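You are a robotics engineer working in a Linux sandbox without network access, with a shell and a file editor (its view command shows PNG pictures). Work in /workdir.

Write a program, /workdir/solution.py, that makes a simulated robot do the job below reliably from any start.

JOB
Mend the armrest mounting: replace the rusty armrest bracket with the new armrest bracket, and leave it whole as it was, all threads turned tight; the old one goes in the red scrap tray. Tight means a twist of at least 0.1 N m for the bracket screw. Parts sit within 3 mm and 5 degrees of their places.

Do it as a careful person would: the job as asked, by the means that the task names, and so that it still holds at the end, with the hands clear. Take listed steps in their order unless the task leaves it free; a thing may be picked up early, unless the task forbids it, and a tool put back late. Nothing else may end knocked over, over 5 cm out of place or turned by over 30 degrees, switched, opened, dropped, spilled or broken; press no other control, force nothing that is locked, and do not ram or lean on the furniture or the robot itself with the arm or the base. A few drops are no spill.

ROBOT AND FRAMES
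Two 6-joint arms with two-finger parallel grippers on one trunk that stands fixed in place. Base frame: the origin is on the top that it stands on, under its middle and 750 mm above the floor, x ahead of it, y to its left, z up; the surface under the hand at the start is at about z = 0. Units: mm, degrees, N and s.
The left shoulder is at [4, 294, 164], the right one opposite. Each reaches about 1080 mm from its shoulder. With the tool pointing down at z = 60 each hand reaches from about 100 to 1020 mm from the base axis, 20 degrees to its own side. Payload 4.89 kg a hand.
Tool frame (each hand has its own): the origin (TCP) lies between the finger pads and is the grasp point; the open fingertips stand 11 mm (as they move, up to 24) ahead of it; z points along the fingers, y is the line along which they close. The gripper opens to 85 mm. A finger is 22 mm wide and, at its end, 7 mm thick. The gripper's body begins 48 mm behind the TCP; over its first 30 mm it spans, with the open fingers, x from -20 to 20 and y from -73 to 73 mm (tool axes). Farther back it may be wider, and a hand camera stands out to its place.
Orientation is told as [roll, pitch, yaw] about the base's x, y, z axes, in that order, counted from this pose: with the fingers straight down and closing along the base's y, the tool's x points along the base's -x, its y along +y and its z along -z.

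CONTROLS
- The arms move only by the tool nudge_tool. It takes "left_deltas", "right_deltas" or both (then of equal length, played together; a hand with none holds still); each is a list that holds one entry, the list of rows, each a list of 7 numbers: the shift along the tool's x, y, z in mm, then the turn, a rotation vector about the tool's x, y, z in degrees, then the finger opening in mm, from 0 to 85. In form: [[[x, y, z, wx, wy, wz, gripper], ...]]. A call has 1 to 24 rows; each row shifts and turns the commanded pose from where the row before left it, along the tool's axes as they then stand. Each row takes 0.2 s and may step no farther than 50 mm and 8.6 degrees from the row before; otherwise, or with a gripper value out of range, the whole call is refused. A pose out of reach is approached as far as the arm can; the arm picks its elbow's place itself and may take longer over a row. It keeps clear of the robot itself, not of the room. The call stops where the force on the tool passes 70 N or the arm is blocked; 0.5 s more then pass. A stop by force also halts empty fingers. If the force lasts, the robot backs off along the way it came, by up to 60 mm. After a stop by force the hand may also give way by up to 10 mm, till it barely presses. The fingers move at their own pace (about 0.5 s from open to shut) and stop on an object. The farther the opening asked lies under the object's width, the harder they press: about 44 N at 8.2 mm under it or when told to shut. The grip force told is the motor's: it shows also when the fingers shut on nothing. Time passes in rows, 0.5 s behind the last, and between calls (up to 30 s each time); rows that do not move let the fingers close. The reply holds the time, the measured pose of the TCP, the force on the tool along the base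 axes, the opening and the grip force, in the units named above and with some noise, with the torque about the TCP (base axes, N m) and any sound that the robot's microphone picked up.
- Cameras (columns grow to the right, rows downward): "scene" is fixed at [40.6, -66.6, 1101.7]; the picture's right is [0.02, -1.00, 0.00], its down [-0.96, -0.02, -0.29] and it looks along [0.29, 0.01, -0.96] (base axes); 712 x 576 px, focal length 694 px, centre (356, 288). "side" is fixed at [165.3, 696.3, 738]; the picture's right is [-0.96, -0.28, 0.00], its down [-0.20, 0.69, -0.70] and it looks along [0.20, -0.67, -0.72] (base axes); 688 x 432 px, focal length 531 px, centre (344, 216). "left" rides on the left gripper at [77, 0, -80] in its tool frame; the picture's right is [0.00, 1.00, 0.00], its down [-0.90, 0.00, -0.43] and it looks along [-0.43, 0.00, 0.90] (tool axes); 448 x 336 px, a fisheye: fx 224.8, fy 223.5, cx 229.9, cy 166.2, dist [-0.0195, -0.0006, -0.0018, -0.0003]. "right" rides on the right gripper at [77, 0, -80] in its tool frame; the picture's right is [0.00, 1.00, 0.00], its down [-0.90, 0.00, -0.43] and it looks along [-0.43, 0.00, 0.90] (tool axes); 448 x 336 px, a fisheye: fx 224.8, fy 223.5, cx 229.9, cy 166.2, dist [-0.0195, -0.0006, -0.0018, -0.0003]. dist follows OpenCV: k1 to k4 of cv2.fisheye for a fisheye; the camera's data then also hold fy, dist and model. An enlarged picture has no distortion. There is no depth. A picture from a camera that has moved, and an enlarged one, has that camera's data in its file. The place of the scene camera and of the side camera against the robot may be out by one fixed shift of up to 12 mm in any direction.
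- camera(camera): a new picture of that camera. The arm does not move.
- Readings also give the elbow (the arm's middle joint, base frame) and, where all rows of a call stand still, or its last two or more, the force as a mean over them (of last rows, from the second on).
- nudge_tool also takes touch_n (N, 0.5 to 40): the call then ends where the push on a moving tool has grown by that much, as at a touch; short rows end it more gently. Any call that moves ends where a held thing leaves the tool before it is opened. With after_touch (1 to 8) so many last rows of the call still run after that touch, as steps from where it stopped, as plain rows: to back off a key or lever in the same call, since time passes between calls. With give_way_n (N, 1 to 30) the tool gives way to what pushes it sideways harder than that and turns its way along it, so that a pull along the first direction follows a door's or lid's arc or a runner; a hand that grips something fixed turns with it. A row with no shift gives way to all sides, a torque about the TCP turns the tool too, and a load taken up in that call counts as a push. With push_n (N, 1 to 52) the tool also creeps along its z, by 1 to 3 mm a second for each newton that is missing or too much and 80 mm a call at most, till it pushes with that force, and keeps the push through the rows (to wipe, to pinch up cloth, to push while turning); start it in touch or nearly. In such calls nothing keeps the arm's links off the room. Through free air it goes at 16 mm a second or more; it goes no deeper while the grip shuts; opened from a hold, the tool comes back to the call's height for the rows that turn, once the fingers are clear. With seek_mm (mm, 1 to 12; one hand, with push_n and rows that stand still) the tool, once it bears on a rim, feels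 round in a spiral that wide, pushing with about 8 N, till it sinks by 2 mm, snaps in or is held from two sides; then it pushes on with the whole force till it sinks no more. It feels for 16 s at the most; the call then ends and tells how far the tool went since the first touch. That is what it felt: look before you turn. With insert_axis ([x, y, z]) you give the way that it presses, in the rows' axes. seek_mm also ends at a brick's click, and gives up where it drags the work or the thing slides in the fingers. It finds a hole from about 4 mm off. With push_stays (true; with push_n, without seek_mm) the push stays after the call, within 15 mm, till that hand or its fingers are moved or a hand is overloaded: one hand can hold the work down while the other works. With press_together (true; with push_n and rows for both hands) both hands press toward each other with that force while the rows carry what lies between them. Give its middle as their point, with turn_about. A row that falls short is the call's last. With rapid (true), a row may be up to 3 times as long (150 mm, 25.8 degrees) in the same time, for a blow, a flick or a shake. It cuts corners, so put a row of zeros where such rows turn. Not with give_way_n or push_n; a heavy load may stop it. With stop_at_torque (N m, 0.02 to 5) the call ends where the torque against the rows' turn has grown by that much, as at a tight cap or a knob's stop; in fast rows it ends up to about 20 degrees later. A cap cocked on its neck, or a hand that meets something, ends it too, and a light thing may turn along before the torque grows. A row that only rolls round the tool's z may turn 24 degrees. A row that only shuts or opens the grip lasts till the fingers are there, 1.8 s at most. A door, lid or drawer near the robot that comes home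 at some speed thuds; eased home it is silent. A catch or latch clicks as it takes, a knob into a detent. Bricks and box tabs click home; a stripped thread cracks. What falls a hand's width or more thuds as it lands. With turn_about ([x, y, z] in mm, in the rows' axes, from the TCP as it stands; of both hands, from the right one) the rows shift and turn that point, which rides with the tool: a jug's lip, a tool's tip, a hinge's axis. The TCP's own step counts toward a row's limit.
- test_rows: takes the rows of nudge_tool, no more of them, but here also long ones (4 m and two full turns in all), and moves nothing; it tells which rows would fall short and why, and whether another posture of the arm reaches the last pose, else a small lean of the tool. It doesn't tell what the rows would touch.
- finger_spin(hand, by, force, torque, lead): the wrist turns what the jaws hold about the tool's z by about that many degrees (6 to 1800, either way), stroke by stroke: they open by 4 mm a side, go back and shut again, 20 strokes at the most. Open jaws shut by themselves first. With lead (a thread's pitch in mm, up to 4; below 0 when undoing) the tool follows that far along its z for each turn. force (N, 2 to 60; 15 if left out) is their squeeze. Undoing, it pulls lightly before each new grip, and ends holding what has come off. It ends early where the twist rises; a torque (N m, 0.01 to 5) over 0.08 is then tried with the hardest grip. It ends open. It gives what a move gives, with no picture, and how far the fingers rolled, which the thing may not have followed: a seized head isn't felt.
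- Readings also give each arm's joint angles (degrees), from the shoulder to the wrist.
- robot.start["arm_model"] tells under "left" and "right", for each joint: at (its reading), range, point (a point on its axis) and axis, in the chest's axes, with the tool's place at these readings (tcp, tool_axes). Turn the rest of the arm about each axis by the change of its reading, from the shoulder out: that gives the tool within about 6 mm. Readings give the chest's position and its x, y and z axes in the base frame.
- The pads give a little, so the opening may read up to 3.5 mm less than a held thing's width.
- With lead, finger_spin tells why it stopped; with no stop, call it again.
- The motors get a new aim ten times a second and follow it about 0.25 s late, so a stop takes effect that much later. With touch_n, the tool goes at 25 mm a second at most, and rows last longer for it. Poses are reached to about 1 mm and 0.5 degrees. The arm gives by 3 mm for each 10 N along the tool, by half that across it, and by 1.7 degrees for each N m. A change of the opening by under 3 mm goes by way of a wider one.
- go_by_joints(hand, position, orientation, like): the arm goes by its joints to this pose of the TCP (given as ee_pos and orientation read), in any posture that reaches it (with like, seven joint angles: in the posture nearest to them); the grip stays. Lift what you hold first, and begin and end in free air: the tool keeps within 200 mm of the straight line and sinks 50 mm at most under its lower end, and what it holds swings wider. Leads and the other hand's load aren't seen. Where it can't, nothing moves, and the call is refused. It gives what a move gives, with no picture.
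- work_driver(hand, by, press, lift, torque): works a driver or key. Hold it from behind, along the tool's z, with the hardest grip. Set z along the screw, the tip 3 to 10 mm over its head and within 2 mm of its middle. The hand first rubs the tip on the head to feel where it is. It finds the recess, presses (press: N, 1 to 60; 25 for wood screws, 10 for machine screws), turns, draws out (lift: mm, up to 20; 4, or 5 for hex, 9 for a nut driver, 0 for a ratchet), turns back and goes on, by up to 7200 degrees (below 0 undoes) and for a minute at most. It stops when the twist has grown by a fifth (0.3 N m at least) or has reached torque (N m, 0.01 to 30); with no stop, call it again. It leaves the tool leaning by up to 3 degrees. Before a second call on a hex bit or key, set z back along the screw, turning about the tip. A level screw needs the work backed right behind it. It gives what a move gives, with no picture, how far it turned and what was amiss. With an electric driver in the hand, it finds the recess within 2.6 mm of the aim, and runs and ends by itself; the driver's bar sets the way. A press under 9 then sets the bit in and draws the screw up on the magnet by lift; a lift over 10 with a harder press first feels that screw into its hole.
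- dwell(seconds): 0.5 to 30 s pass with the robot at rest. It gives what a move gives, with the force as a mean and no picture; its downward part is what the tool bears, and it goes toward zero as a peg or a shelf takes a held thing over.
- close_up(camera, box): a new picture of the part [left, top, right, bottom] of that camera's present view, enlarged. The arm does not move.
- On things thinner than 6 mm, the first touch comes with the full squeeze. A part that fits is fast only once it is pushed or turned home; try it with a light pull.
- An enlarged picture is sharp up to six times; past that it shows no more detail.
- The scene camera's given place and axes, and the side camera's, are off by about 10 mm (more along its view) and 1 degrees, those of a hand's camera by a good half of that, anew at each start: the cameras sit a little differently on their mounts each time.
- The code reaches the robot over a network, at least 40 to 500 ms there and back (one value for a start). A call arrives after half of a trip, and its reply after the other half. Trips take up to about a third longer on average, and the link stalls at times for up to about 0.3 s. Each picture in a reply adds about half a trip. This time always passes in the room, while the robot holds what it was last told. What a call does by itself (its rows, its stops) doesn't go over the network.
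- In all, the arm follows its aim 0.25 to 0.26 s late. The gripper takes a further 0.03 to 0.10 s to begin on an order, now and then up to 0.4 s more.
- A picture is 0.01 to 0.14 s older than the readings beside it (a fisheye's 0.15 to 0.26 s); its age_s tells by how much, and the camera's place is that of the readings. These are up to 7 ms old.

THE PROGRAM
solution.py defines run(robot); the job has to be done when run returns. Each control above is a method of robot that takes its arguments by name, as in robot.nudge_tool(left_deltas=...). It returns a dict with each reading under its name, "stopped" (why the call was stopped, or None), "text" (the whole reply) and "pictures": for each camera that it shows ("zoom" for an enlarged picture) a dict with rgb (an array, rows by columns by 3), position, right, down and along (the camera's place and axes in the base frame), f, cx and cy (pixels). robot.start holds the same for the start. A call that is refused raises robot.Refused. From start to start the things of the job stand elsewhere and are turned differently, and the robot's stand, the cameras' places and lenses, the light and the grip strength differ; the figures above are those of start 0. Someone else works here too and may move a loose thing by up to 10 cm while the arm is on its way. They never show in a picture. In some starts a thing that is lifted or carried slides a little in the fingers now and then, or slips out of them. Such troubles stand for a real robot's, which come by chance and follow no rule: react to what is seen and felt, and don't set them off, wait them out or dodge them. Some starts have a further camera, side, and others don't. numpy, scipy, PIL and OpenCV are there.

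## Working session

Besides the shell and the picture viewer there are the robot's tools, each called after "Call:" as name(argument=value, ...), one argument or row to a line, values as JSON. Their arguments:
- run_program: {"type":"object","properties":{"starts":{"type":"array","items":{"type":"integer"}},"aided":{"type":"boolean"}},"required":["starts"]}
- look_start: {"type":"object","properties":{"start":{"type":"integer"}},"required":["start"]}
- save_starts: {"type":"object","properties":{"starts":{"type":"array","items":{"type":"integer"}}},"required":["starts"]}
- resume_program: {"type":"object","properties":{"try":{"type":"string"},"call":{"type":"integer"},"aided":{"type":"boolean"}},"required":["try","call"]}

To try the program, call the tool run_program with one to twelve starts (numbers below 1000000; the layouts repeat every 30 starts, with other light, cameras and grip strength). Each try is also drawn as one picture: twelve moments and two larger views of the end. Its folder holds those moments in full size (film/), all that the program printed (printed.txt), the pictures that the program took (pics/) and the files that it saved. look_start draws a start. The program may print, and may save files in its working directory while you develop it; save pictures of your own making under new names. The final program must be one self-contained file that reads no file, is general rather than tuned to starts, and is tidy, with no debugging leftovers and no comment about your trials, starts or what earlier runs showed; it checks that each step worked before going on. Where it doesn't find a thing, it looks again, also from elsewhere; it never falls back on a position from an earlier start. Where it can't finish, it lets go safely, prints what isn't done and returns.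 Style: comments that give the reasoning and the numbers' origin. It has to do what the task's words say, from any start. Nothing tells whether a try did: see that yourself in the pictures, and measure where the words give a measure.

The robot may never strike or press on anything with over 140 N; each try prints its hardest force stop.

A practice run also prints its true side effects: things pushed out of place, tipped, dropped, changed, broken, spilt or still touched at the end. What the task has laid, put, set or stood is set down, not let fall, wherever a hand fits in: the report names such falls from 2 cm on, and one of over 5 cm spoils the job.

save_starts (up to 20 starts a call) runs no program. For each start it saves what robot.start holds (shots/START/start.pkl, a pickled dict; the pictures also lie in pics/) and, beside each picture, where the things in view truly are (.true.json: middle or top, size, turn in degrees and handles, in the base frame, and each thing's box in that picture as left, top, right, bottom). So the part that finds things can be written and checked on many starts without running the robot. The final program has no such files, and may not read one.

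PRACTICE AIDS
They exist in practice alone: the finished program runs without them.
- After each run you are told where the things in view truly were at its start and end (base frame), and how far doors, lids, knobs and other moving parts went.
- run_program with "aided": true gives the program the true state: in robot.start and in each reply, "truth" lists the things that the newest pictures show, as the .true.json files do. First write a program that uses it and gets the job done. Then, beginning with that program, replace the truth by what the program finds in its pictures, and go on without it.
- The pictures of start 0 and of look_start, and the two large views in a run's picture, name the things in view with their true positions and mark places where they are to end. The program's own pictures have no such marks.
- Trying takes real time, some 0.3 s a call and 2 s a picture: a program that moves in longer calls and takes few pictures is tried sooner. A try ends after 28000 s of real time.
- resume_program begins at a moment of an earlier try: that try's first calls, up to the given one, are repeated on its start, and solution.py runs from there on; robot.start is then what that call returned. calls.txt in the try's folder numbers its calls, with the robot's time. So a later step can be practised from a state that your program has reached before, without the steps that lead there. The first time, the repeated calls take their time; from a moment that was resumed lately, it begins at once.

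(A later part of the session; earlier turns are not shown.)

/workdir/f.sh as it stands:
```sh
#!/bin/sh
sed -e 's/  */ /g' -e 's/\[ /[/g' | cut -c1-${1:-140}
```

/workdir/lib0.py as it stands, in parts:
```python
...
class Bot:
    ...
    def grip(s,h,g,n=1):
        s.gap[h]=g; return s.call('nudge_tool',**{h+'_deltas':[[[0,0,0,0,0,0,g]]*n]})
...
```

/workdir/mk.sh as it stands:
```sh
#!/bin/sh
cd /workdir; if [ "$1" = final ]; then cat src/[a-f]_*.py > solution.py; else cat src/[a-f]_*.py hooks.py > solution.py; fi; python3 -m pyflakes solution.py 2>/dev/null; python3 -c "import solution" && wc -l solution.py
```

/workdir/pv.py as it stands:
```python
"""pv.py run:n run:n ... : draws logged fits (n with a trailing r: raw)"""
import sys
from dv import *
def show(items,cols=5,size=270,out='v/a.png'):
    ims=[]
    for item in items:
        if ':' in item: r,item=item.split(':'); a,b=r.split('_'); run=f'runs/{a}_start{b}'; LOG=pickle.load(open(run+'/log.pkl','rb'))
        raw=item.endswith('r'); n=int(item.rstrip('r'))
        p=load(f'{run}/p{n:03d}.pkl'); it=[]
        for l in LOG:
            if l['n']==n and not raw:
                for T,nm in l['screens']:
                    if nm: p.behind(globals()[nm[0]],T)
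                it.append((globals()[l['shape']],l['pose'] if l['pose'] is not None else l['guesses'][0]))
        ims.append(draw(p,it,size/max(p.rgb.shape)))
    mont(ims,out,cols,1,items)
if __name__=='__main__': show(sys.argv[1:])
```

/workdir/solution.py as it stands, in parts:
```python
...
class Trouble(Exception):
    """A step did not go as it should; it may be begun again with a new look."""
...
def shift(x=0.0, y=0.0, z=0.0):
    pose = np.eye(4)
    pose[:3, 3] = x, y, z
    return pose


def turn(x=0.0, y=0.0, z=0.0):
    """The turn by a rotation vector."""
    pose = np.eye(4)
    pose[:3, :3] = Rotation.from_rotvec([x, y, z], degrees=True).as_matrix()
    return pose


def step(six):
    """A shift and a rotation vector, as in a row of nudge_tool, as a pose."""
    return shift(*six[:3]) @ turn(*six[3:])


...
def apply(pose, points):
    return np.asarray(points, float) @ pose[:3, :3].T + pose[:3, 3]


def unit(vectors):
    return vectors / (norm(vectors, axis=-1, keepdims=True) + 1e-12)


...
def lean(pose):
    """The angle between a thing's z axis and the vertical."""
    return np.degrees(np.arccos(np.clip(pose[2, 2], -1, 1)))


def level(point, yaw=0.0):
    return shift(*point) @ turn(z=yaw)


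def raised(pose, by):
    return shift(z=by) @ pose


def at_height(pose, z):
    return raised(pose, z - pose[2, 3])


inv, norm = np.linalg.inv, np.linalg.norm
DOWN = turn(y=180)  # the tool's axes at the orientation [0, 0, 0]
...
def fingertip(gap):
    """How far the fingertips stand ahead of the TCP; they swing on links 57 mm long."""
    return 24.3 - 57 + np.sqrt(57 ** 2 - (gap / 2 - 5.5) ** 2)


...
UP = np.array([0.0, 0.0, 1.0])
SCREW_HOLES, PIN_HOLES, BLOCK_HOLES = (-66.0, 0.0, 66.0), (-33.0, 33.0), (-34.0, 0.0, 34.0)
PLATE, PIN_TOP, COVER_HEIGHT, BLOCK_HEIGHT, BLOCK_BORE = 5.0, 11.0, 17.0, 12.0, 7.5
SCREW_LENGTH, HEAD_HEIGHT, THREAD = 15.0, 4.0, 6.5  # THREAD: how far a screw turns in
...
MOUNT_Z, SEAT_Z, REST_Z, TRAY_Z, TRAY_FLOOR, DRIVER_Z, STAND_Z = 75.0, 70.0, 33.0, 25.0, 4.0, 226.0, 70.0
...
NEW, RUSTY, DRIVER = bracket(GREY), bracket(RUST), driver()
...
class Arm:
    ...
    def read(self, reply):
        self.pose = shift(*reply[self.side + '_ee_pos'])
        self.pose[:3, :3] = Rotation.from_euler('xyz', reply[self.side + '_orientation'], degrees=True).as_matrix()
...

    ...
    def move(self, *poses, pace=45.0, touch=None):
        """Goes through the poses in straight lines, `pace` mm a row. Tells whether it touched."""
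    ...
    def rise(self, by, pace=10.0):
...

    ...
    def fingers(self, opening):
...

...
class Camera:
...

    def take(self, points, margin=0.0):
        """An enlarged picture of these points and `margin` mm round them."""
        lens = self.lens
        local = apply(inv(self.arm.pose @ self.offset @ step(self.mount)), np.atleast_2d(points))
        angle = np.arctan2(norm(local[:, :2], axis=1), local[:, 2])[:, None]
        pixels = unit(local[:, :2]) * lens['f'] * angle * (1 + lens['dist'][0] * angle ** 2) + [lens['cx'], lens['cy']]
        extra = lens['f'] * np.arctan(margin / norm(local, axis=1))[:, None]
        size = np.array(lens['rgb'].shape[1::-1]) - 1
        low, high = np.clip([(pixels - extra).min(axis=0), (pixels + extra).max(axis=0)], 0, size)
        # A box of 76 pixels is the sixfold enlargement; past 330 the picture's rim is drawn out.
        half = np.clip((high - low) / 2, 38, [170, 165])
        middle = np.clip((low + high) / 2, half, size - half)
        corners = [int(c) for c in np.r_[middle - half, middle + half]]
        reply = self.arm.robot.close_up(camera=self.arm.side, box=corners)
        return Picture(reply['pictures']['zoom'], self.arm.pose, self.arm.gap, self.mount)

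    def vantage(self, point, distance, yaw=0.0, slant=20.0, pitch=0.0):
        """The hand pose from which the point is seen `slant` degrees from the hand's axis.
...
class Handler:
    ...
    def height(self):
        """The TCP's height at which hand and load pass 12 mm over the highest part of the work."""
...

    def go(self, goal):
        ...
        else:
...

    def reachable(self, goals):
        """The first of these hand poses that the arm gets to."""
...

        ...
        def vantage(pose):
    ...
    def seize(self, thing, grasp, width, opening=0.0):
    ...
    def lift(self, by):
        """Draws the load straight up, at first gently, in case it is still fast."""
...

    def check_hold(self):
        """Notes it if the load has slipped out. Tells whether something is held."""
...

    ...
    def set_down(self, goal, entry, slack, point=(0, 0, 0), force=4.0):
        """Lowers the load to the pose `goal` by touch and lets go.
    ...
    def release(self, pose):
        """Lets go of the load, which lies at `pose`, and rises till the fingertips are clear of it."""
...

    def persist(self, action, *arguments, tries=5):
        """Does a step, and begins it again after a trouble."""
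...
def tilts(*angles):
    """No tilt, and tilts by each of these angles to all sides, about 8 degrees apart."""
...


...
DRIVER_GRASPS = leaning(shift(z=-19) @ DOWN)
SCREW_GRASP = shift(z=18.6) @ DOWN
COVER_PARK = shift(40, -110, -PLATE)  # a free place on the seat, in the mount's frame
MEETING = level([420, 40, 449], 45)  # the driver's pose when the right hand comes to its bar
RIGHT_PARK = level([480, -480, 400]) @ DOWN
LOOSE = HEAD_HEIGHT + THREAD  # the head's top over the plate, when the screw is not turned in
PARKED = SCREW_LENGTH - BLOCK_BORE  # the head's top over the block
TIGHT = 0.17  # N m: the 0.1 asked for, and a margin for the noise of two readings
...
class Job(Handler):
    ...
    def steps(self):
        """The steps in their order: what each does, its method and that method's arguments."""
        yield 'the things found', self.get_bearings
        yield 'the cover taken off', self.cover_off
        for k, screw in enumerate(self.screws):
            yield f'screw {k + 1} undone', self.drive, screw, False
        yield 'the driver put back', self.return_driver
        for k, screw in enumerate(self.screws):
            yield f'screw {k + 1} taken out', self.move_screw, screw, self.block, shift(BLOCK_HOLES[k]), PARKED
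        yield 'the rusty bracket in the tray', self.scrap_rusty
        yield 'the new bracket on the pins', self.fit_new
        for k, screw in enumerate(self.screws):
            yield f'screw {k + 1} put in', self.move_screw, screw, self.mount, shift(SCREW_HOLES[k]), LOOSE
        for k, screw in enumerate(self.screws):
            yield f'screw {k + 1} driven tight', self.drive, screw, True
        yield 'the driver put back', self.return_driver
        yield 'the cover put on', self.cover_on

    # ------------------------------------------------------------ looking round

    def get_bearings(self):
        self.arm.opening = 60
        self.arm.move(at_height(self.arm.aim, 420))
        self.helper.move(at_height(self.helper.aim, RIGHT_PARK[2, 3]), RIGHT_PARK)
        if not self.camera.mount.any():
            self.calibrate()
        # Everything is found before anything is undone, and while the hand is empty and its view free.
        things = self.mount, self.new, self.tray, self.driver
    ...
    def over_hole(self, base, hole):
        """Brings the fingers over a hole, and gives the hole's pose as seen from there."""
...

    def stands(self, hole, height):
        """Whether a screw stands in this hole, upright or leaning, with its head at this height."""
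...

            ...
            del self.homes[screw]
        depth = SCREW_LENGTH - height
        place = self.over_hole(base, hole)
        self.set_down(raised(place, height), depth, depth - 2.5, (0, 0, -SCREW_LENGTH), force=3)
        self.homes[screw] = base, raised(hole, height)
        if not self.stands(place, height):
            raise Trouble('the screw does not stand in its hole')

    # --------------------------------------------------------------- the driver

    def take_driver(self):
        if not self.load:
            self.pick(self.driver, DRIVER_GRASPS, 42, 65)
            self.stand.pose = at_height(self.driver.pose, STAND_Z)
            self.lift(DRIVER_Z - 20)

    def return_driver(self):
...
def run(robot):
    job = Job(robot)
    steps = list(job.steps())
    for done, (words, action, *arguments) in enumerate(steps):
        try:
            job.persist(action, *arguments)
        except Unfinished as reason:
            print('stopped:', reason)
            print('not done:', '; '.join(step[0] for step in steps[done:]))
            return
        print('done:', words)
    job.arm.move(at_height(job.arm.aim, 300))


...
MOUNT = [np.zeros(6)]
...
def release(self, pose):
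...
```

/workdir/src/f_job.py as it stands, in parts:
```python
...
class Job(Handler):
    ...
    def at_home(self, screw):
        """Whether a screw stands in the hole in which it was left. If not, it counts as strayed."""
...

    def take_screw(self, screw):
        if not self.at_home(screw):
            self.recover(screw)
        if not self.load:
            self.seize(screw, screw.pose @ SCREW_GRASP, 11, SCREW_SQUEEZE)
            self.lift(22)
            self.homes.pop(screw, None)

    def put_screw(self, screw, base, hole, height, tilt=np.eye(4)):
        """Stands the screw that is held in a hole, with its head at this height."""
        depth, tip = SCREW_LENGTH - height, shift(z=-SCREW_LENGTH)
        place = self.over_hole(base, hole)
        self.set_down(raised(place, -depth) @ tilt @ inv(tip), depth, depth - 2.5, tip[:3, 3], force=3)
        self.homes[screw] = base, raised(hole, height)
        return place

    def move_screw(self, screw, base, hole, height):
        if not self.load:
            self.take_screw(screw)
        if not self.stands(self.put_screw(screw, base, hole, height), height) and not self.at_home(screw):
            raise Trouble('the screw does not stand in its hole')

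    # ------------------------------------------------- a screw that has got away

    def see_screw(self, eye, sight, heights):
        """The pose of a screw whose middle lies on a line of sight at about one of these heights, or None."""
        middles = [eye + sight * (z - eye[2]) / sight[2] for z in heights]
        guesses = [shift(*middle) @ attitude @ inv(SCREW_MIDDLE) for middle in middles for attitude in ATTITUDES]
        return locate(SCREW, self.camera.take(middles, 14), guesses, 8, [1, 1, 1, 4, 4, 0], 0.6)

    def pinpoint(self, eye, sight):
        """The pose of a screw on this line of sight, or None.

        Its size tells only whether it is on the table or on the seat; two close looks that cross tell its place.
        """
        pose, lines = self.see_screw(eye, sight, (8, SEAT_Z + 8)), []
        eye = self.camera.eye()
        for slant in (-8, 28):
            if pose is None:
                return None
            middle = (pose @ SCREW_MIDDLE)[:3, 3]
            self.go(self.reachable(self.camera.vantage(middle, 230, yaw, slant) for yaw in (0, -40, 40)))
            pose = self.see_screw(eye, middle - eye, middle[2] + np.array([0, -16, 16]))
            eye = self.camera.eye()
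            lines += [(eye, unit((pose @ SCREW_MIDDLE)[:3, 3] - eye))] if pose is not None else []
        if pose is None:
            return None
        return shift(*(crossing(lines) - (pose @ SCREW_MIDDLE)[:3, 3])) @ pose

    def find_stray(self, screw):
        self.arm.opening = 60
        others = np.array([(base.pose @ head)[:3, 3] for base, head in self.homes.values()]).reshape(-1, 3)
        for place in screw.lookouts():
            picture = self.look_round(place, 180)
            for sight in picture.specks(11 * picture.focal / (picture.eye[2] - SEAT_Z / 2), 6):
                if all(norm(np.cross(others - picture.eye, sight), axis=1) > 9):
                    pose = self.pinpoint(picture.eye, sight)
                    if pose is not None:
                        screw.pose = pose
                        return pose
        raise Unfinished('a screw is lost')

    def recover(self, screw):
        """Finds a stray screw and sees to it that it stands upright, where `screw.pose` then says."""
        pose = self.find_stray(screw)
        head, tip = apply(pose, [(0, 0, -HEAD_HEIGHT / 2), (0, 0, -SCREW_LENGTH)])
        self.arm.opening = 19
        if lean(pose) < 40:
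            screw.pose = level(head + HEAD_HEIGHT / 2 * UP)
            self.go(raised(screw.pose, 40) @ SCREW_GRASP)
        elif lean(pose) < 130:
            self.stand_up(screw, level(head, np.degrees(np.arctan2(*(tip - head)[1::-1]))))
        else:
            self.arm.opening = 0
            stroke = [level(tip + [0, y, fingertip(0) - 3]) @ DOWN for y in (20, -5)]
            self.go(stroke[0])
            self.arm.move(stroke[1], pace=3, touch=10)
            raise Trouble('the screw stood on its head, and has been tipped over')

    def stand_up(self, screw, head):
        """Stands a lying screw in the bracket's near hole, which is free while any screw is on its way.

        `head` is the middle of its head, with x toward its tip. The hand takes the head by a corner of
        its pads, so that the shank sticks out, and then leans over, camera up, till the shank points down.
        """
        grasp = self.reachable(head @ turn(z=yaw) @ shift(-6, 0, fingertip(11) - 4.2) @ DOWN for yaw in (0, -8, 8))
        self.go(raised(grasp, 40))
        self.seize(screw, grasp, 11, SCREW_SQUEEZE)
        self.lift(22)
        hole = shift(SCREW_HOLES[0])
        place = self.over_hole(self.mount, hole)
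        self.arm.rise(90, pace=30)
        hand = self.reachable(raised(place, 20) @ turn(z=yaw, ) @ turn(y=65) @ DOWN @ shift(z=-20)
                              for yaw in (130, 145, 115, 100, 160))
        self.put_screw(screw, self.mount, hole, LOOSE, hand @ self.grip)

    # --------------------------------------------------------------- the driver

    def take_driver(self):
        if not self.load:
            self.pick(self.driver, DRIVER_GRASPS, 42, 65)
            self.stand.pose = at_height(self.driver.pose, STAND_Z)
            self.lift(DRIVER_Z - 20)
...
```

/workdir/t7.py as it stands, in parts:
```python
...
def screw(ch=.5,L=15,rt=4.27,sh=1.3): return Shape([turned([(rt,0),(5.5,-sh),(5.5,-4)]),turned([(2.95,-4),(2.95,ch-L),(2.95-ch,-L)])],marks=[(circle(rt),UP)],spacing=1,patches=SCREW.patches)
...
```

```bash
cd /workdir; python3 - <<'EOF'
def sub(f, a, b):
    s = open(f).read(); assert s.count(a) == 1, (f, s.count(a), a); open(f, 'w').write(s.replace(a, b))
def swap(f, a, b, new):
    s = open(f).read(); i = s.index(a); j = s.index(b, i); open(f, 'w').write(s[:i] + new + s[j:])
A,B,C,D,E,F=['src/'+n+'.py' for n in ('a_geo','b_shapes','c_eye','d_arm','e_handler','f_job')]
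sub(A, """inv, norm = np""", '''def crossing(lines):
    """The point nearest to some lines, each given by a point and a unit direction."""
    across = [np.eye(3) - np.outer(way, way) for _, way in lines]
    return np.linalg.solve(sum(across), sum(a @ point for a, (point, _) in zip(across, lines)))


inv, norm = np''')
sub(D, """    def take(self, points, margin=0.0):""", """    def pose(self):
        return self.arm.pose @ self.offset @ step(self.mount)

    def take(self, points, margin=0.0):""")
sub(D, "inv(self.arm.pose @ self.offset @ step(self.mount))", "inv(self.pose())")
swap(F, "    def take_screw(self, screw):", "    # ------------------------------------------------- a screw that", '''    def take_screw(self, screw):
        """Sees to it that the screw hangs upright in the fingers."""
        if not self.load and not self.at_home(screw):
            self.recover(screw)
        if self.load and self.grip[0, 2] > 0.8:  # it was picked up lying
            self.stand_up(screw)
        if not self.load:
            self.seize(screw, screw.pose @ SCREW_GRASP, 11, SCREW_SQUEEZE)
            self.lift(22)
            self.homes.pop(screw, None)

    def insert(self, hole, height, attitude):
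        """Stands the screw that is held in a hole, with its head at this height."""
        depth, tip = SCREW_LENGTH - height, shift(z=-SCREW_LENGTH)
        self.set_down(raised(hole, -depth) @ attitude @ inv(tip), depth, depth - 2.5, tip[:3, 3], force=3)

    def move_screw(self, screw, base, hole, height):
        self.take_screw(screw)
        place = self.over_hole(base, hole)
        self.insert(place, height, np.eye(4))
        self.homes[screw] = base, raised(hole, height)
        if not self.stands(place, height) and not self.at_home(screw):
            raise Trouble('the screw does not stand in its hole')

''')
swap(F, "    def pinpoint(self, eye, sight):", "    def find_stray(", '''    def pinpoint(self, eye, sight):
        """The pose of a screw on this line of sight, or None.

        Its size tells only whether it is on the table or on the seat; two close looks that cross tell its place.
        """
        pose, lines = self.see_screw(eye, sight, (8, SEAT_Z + 8)), []
        while pose is not None:
            middle = (pose @ SCREW_MIDDLE)[:3, 3]
            lines.append((eye, unit(middle - eye)))
            if len(lines) == 3:
                return shift(*(crossing(lines[1:]) - middle)) @ pose
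            slant = -8 if len(lines) == 1 else 28
            self.go(self.reachable(self.camera.vantage(middle, 230, yaw, slant) for yaw in (0, -40, 40)))
            pose = self.see_screw(*lines[-1], middle[2] + np.array([0, -16, 16]))
            eye = self.camera.pose()[:3, 3]
        return None

''')
swap(F, "    def recover(self, screw):", "    # --------------------------------------------------------------- the driver", '''    def recover(self, screw):
        """Finds a stray screw. The fingers end over it if it stands upright, and hold it if it lay."""
        pose = self.find_stray(screw)
        head, tip = apply(pose, [(0, 0, -HEAD_HEIGHT / 2), (0, 0, -SCREW_LENGTH)])
        self.arm.opening = 19
        if lean(pose) < 40:
            screw.pose = level(head + HEAD_HEIGHT / 2 * UP)
            self.go(raised(screw.pose, 40) @ SCREW_GRASP)
        elif lean(pose) < 130:
            # The pads take the head by a corner, so that the shank sticks out, away from the camera.
            yaw, corner = np.degrees(np.arctan2(*(tip - head)[1::-1])), shift(-6, 0, fingertip(11) - 4.2) @ DOWN
            grasp = self.reachable(level(head, yaw + aside) @ corner for aside in (0, -8, 8))
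            self.go(raised(grasp, 40))
            self.seize(screw, grasp, 11, SCREW_SQUEEZE)
            self.lift(22)
        else:
            self.arm.opening = 0
            start, end = (level(tip + [0, y, fingertip(0) - 3]) @ DOWN for y in (20, -5))
            self.go(start)
            self.arm.move(end, pace=3, touch=10)
            raise Trouble('the screw stood on its head, and has been pushed over')

    def stand_up(self, screw):
        """Stands a screw that is held lying in the bracket's near hole, which is free while one is on its way.

        The hand leans over by 65 degrees, camera up, out past the seat's edge. The hole takes the
        12 degrees by which the screw then still leans.
        """
        hole = shift(SCREW_HOLES[0])
        place = self.over_hole(self.mount, hole)
        self.arm.rise(90, pace=30)
        hand = self.reachable(raised(place, 20) @ turn(z=yaw) @ turn(y=65) @ DOWN @ shift(z=-20)
                              for yaw in (130, 145, 115, 100, 160))
        held = hand @ self.grip
        self.insert(place, LOOSE, shift(*-held[:3, 3]) @ held)
        self.homes[screw] = self.mount, raised(hole, LOOSE)
        self.arm.rise(90, pace=30)
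        if not self.at_home(screw):
            raise Trouble('the screw does not stand in its hole')

''')
sub(F, """SCREW_GRASP = shift(z=18.6) @ DOWN
""", """SCREW_GRASP = shift(z=18.6) @ DOWN
SCREW_SQUEEZE = 5.0  # the opening asked for on a head of 11 mm: about 30 N
SCREW_MIDDLE = shift(z=-SCREW_LENGTH / 2)
# How a stray screw may rest: upright or leaning, on its head, or on the rims of its head and its tip.
ATTITUDES = tilts(13) + [turn(x=180)] + [turn(z=yaw) @ turn(y=-77) for yaw in range(0, 360, 15)]
""")
sub(F, """        for k, screw in enumerate(self.screws):
            yield f'screw {k + 1} put in',""", """        for k, screw in reversed(list(enumerate(self.screws))):
            yield f'screw {k + 1} put in',""")
sub(F, """            print('not done:', '; '.join(step[0] for step in steps[done:]))
""", """            print('not done:', '; '.join(step[0] for step in steps[done:]))
            job.give_up()
""")
sub(F, """    # ------------------------------------------------------------ looking round
""", '''    def give_up(self):
        """Sets down what is still held, by touch, and takes the hand clear."""
        try:
            if self.check_hold() and self.load is self.driver:
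                self.persist(self.return_driver, tries=2)
        except Unfinished:
            pass
        try:
            if self.check_hold():
                x, y = (self.mount.pose @ SPARE_PLACE)[:2, 3]
                self.go(level([x, y, self.height()]) @ DOWN)
                self.arm.move(at_height(self.arm.aim, SEAT_Z + 20), pace=5, touch=6)
                self.release(self.arm.pose @ self.grip)
            self.arm.move(at_height(self.arm.aim, max(300, self.arm.aim[2, 3])))
        except Trouble as trouble:
            print('the hand could not be taken clear:', trouble)

    # ------------------------------------------------------------ looking round
''')
sub(F, """COVER_PARK = shift(40, -110, -PLATE)  # a free place on the seat, in the mount's frame
""", """COVER_PARK, SPARE_PLACE = shift(40, -110, -PLATE), shift(20, -195)  # free places on the seat, in the mount's frame
""")
EOF
cat > x6.py <<'EOF'

def setup(self):
    self.camera.mount = MOUNT[0] = np.array([4.328, 5.696, -1.968, -0.318, 0.248, 0.581])
    self.mount.shape = RUSTY; self.mount.pose = level([305.5, 5.2, 75], 0.1); self.block.pose = level([365.4, 189.7, 12], -89.9)
    self.cover.pose = level([345, -103, 70]); self.way = False
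    self.homes = {s: (self.mount, shift(x, 0, LOOSE)) for s, x in zip(self.screws, SCREW_HOLES)}
def drop(self, k, x, y, z, pitch, yaw):
    arm = self.arm; s = self.screws[k]; self.take_screw(s)
    self.go(level([x, y, z], yaw) @ turn(y=pitch) @ DOWN); arm.fingers(19); self.load = None; s.pose = level([x + 20, y + 20, 70]); arm.rise(60, pace=30)
def steps(self):
    setup(self)
    for k, a in enumerate(((260, -50, 130, 40, 60), (300, 110, 150, 0, 0), (300, 110, 150, -35, -70))):
        yield 'drop', self.drop, k, *a
        yield 'moved', self.move_screw, self.screws[k], self.block, shift(BLOCK_HOLES[k]), PARKED
Job.steps, Job.drop = steps, drop
EOF
./mk.sh; cat x6.py >> solution.py
```

```text
1484 solution.py
```

Call:
resume_program(
  try="034_start15",
  call=130,
  aided=true,
)

```text
start 15: the program ran to its end; ended at 476 s after 181 calls; force stops 0; side effects: none; picture: runs/039_start15/film.png
truly, at the start (base frame, mm): armrest bracket middle [185.0, 214.0, 37.0], turned -93.0 degrees; armrest bracket middle [305.0, -330.0, 79.0], turned 90.0 degrees; screw cover middle [305.0, 5.0, 84.0], turned -90.0 degrees; screw cover middle [305.0, -305.0, 84.0], turned -90.0 degrees; rusty armrest bracket middle [305.0, 30.0, 79.0], turned -90.0 degrees; scrap top [294.0, 383.0, 4.0], turned -88.0 degrees; seat leaflet middle [530.0, 314.0, 133.0], turned -90.0 degrees; screw block middle [365.0, 190.0, 6.0], turned -90.0 degrees; typist seat middle [305.0, -150.0, 43.0], turned -90.0 degrees; red scrap tray middle [294.0, 383.0, 13.0], turned -88.0 degrees; cross screwdriver middle [343.0, 562.0, 101.0], turned 1.0 degrees
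truly, at the end (base frame, mm): armrest bracket middle [198.0, 212.0, 37.0], turned -96.0 degrees; armrest bracket middle [305.0, -331.0, 79.0], turned 90.0 degrees; bracket screw middle [364.0, 223.0, 12.0], turned 74.0 degrees; bracket screw middle [299.0, 111.0, 8.0], turned 63.0 degrees; bracket screw middle [371.0, 4.0, 78.0], turned 90.0 degrees; screw cover middle [345.0, -104.0, 79.0], turned -90.0 degrees; screw cover middle [305.0, -306.0, 84.0], turned -90.0 degrees; rusty armrest bracket middle [306.0, 29.0, 79.0], turned -90.0 degrees; scrap top [294.0, 383.0, 4.0], turned -88.0 degrees; screw block middle [365.0, 190.0, 6.0], turned -90.0 degrees; bracket rest middle [186.0, 215.0, 14.0], turned -93.0 degrees; typist seat middle [305.0, -151.0, 43.0], turned -90.0 degrees; seat leaflet middle [530.0, 314.0, 133.0], turned -90.0 degrees; red scrap tray middle [294.0, 383.0, 13.0], turned -88.0 degrees
truly, parts that move: way bar (green end pushed in: it drives in; red: o slides from -5 (shut) to 5 (open) mm: -5 at the start, -5 to -5 on the way, -5 at the end; electric cross screwdriver shaft turns from 0 (shut) to 360 (open) degrees: 14929 at the start, 14929 to 14929 on the way, 14929 at the end
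trouble: stopped in row 5 (left hand): the arm was blocked (forearm on something outside); the commanded pose is now the measured one   [t 280, call 48]
trouble: the fingers met something on the way to the screw   [t 387, call 119]
trouble: the hand has not got to where it was sent   [t 408, call 133]
trouble: the hand has not got to where it was sent   [t 429, call 147]
trouble: the hand has not got to where it was sent   [t 450, call 161]
trouble: the fingers met something on the way to the screw   [t 472, call 176]
stopped: the fingers met something on the way to the screw   [t 474, call 178]
not done: moved; drop; moved   [t 474, call 178]
```

```bash
cd /workdir; cat runs/039_start15/dev.txt | grep -v "RUSTY OK\|BLOCK OK" | ./f.sh 140
```

```text
 p002 SCREW OK [239.7 4.4 85.4] 0.1 [0.89, 0.97] [1.0] err [1.1 -0.7 -0.1] tilt 0/3
 grip t 212.7 [239.5, 4.3, 105.7] [0.4, 0.2, 0.0] F [0.3, 2.8, 1.0] T [0.07, -0.01, 0.01] gap 10.4 
done: drop [t 221, call 13]
 p004 SCREW OK [263.6 -61.6 77.9] -139.6 [0.67, 0.74] [1.0] err [0.1 -0.3 2.1] tilt 75/76
 p005 SCREW OK [263.9 -61.2 77.1] -139.9 [0.51, 0.86] [1.0] err [0.3 0.2 1.1] tilt 75/74
 p006 SCREW OK [264.3 -61. 74.9] -137.7 [0.44, 0.76] [1.0] err [1. 0.1 -1.2] tilt 75/74
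 grip t 248.7 [266.5, -58.8, 96.2] [0.2, 0.3, -138.2] F [0.0, 0.2, -0.8] T [0.0, 0.0, -0.02] gap 10.7 
 p008 SCREW OK [238.6 3.4 100.9] 145.8 [0.69, 0.87] [1.0] err [1.1 -0.2 0.5] tilt 7/5
 touch t 274.5 [228.4, 13.4, 102.9] [0.1, 65.1, 145.1] F [-0.3, -0.3, 0.5] T [0.01, -0.03, -0.01] gap 10.5 
 STOP t 280.4 [221.8, 12.0, 110.2] [0.5, 65.3, 145.3] F [-0.3, 0.0, 0.5] T [-0.05, 0.01, 0.0] gap 10.5 e commanded pose is now the measured 
trouble: stopped in row 5 (left hand): the arm was blocked (forearm on something outside); the commanded pose is now the measured one [t 280
 touch t 304.9 [229.4, 11.1, 103.3] [0.6, 65.3, 145.3] F [0.5, 0.1, -0.3] T [-0.03, 0.02, 0.02] gap 10.5 
 touch t 308.5 [229.7, 13.0, 103.0] [0.6, 65.3, 145.7] F [-0.1, 0.0, -0.3] T [0.02, -0.02, -0.01] gap 10.5 
 touch t 313.2 [227.6, 12.8, 98.6] [0.6, 65.3, 145.8] F [-0.4, -0.2, -0.1] T [-0.01, -0.02, -0.02] gap 10.5 
 release: off [1.5 0.4 1.4 0.3 0.3 0.2]
 p012 SCREW OK [239.2 5.1 85.5] 0.0 [0.9, 0.9] [1.0] err [0.7 0.1 0. ] tilt 0/4
 grip t 333.8 [238.8, 4.7, 104.9] [-0.4, -0.4, 0.0] F [-0.4, -0.2, -0.4] T [-0.01, 0.02, -0.03] gap 10.4 
 p014 SCREW OK [363. 224.8 40.1] -0.1 [0.61, 0.82] [1.0] err [1.2 -0.3 0.6] tilt 0/2
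 touch t 350.1 [364.0, 223.0, 38.9] [-0.5, -0.3, 0.0] F [-0.2, -1.0, 1.8] T [0.02, 0.02, 0.02] gap 10.4 
 release: off [-0.3 -1. -0. -0.1 0.1 -0. ]
 p015 SCREW OK [364.6 223.2 19.4] -0.0 [0.53, 0.96] [1.0] err [1. 0.1 -0.1] tilt 0/3
done: moved [t 353, call 93]
 p017 SCREW OK [305.7 5.2 85.5] 0.0 [0.96, 0.96] [1.0] err [1.1 0.3 0. ] tilt 0/3
 grip t 363.3 [306.3, 5.3, 105.0] [0.0, -0.2, 0.1] F [0.4, -0.8, -0.2] T [0.0, -0.05, 0.0] gap 10.8 
 > heard: thud t 369.2
done: drop [t 370, call 106]
 p019 SCREW OK [298.9 110.6 23.4] 0.4 [0.85, 0.88] [1.0] err [0.5 -0.9 8. ] tilt 0/6
 p020 SCREW OK [301.7 111. 22. ] -1.2 [0.54, 0.64] [0.8] err [0.7 0.2 6.8] tilt 0/16
 p021 SCREW OK [298.4 110.3 18.1] -0.0 [0.48, 0.85] [1.0] err [-0.1 -0.7 2.6] tilt 0/4
 touch t 387.4 [297.2, 112.1, 73.5] [-2.4, -0.6, -0.8] F [0.2, 0.0, 4.0] T [-0.1, 0.02, 0.04] gap 19.7 
trouble: the fingers met something on the way to the screw [t 387, call 119]
 p023 SCREW OK [298.9 110.6 22.4] -0.1 [0.89, 0.89] [1.0] err [0.7 -0.6 7. ] tilt 0/7
 p024 SCREW OK [301.7 110.3 19.5] 0.7 [0.48, 0.62] [0.8] err [0.4 -1.6 4.4] tilt 0/19
 p025 SCREW OK [298.1 110.3 17.6] 0.2 [0.54, 0.88] [1.0] err [-0.5 -0.7 2.2] tilt 0/3
trouble: the hand has not got to where it was sent [t 408, call 133]
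 p027 SCREW OK [298.1 110.1 29.1] 0.8 [0.7, 0.88] [1.0] err [0. -0.9 13.7] tilt 0/7
 p028 SCREW OK [301.7 110.9 22. ] -1.2 [0.33, 0.62] [0.8] err [0.9 -0.4 6.7] tilt 0/14
 p029 SCREW OK [296.8 110.3 20.4] -0.0 [0.45, 0.75] [1.0] err [-2.1 -0.7 4.9] tilt 0/0
trouble: the hand has not got to where it was sent [t 429, call 147]
 p031 SCREW OK [299. 110.4 21.5] -0.1 [0.86, 0.86] [1.0] err [0.6 -0.8 6. ] tilt 0/6
 p032 SCREW OK [301.7 111. 22.3] -0.0 [0.85, 0.85] [0.8] err [2.6 0.6 6.8] tilt 0/5
 p033 SCREW OK [300.5 110.3 13.4] -0.3 [0.25, 0.76] [1.0] err [2.4 -1. -2. ] tilt 0/7
trouble: the hand has not got to where it was sent [t 450, call 161]
 p035 SCREW OK [298. 110.6 27.4] 0.0 [0.88, 0.88] [1.0] err [-0. -0.4 11.9] tilt 0/7
 p036 SCREW OK [302.2 110.9 23.2] -1.0 [0.34, 0.65] [0.8] err [1.2 -0. 8. ] tilt 0/15
 p037 SCREW OK [299.2 110.3 15.4] -0.1 [0.42, 0.88] [1.0] err [0.8 -0.8 -0.1] tilt 0/4
 touch t 471.6 [298.5, 115.6, 75.1] [-3.4, -0.6, -1.1] F [-1.6, 8.6, 14.3] T [-0.74, 0.07, -0.2] gap 18.7 
trouble: the fingers met something on the way to the screw [t 472, call 176]
stopped: the fingers met something on the way to the screw [t 474, call 178]
not done: moved; drop; moved [t 474, call 178]
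```

```bash
cd /workdir; python3 - <<'EOF'
from pv import *
show(['039_15:4','5','6','8','19','20','20r','21','32','33'],5,270)
EOF
```

```text
(no output)
```

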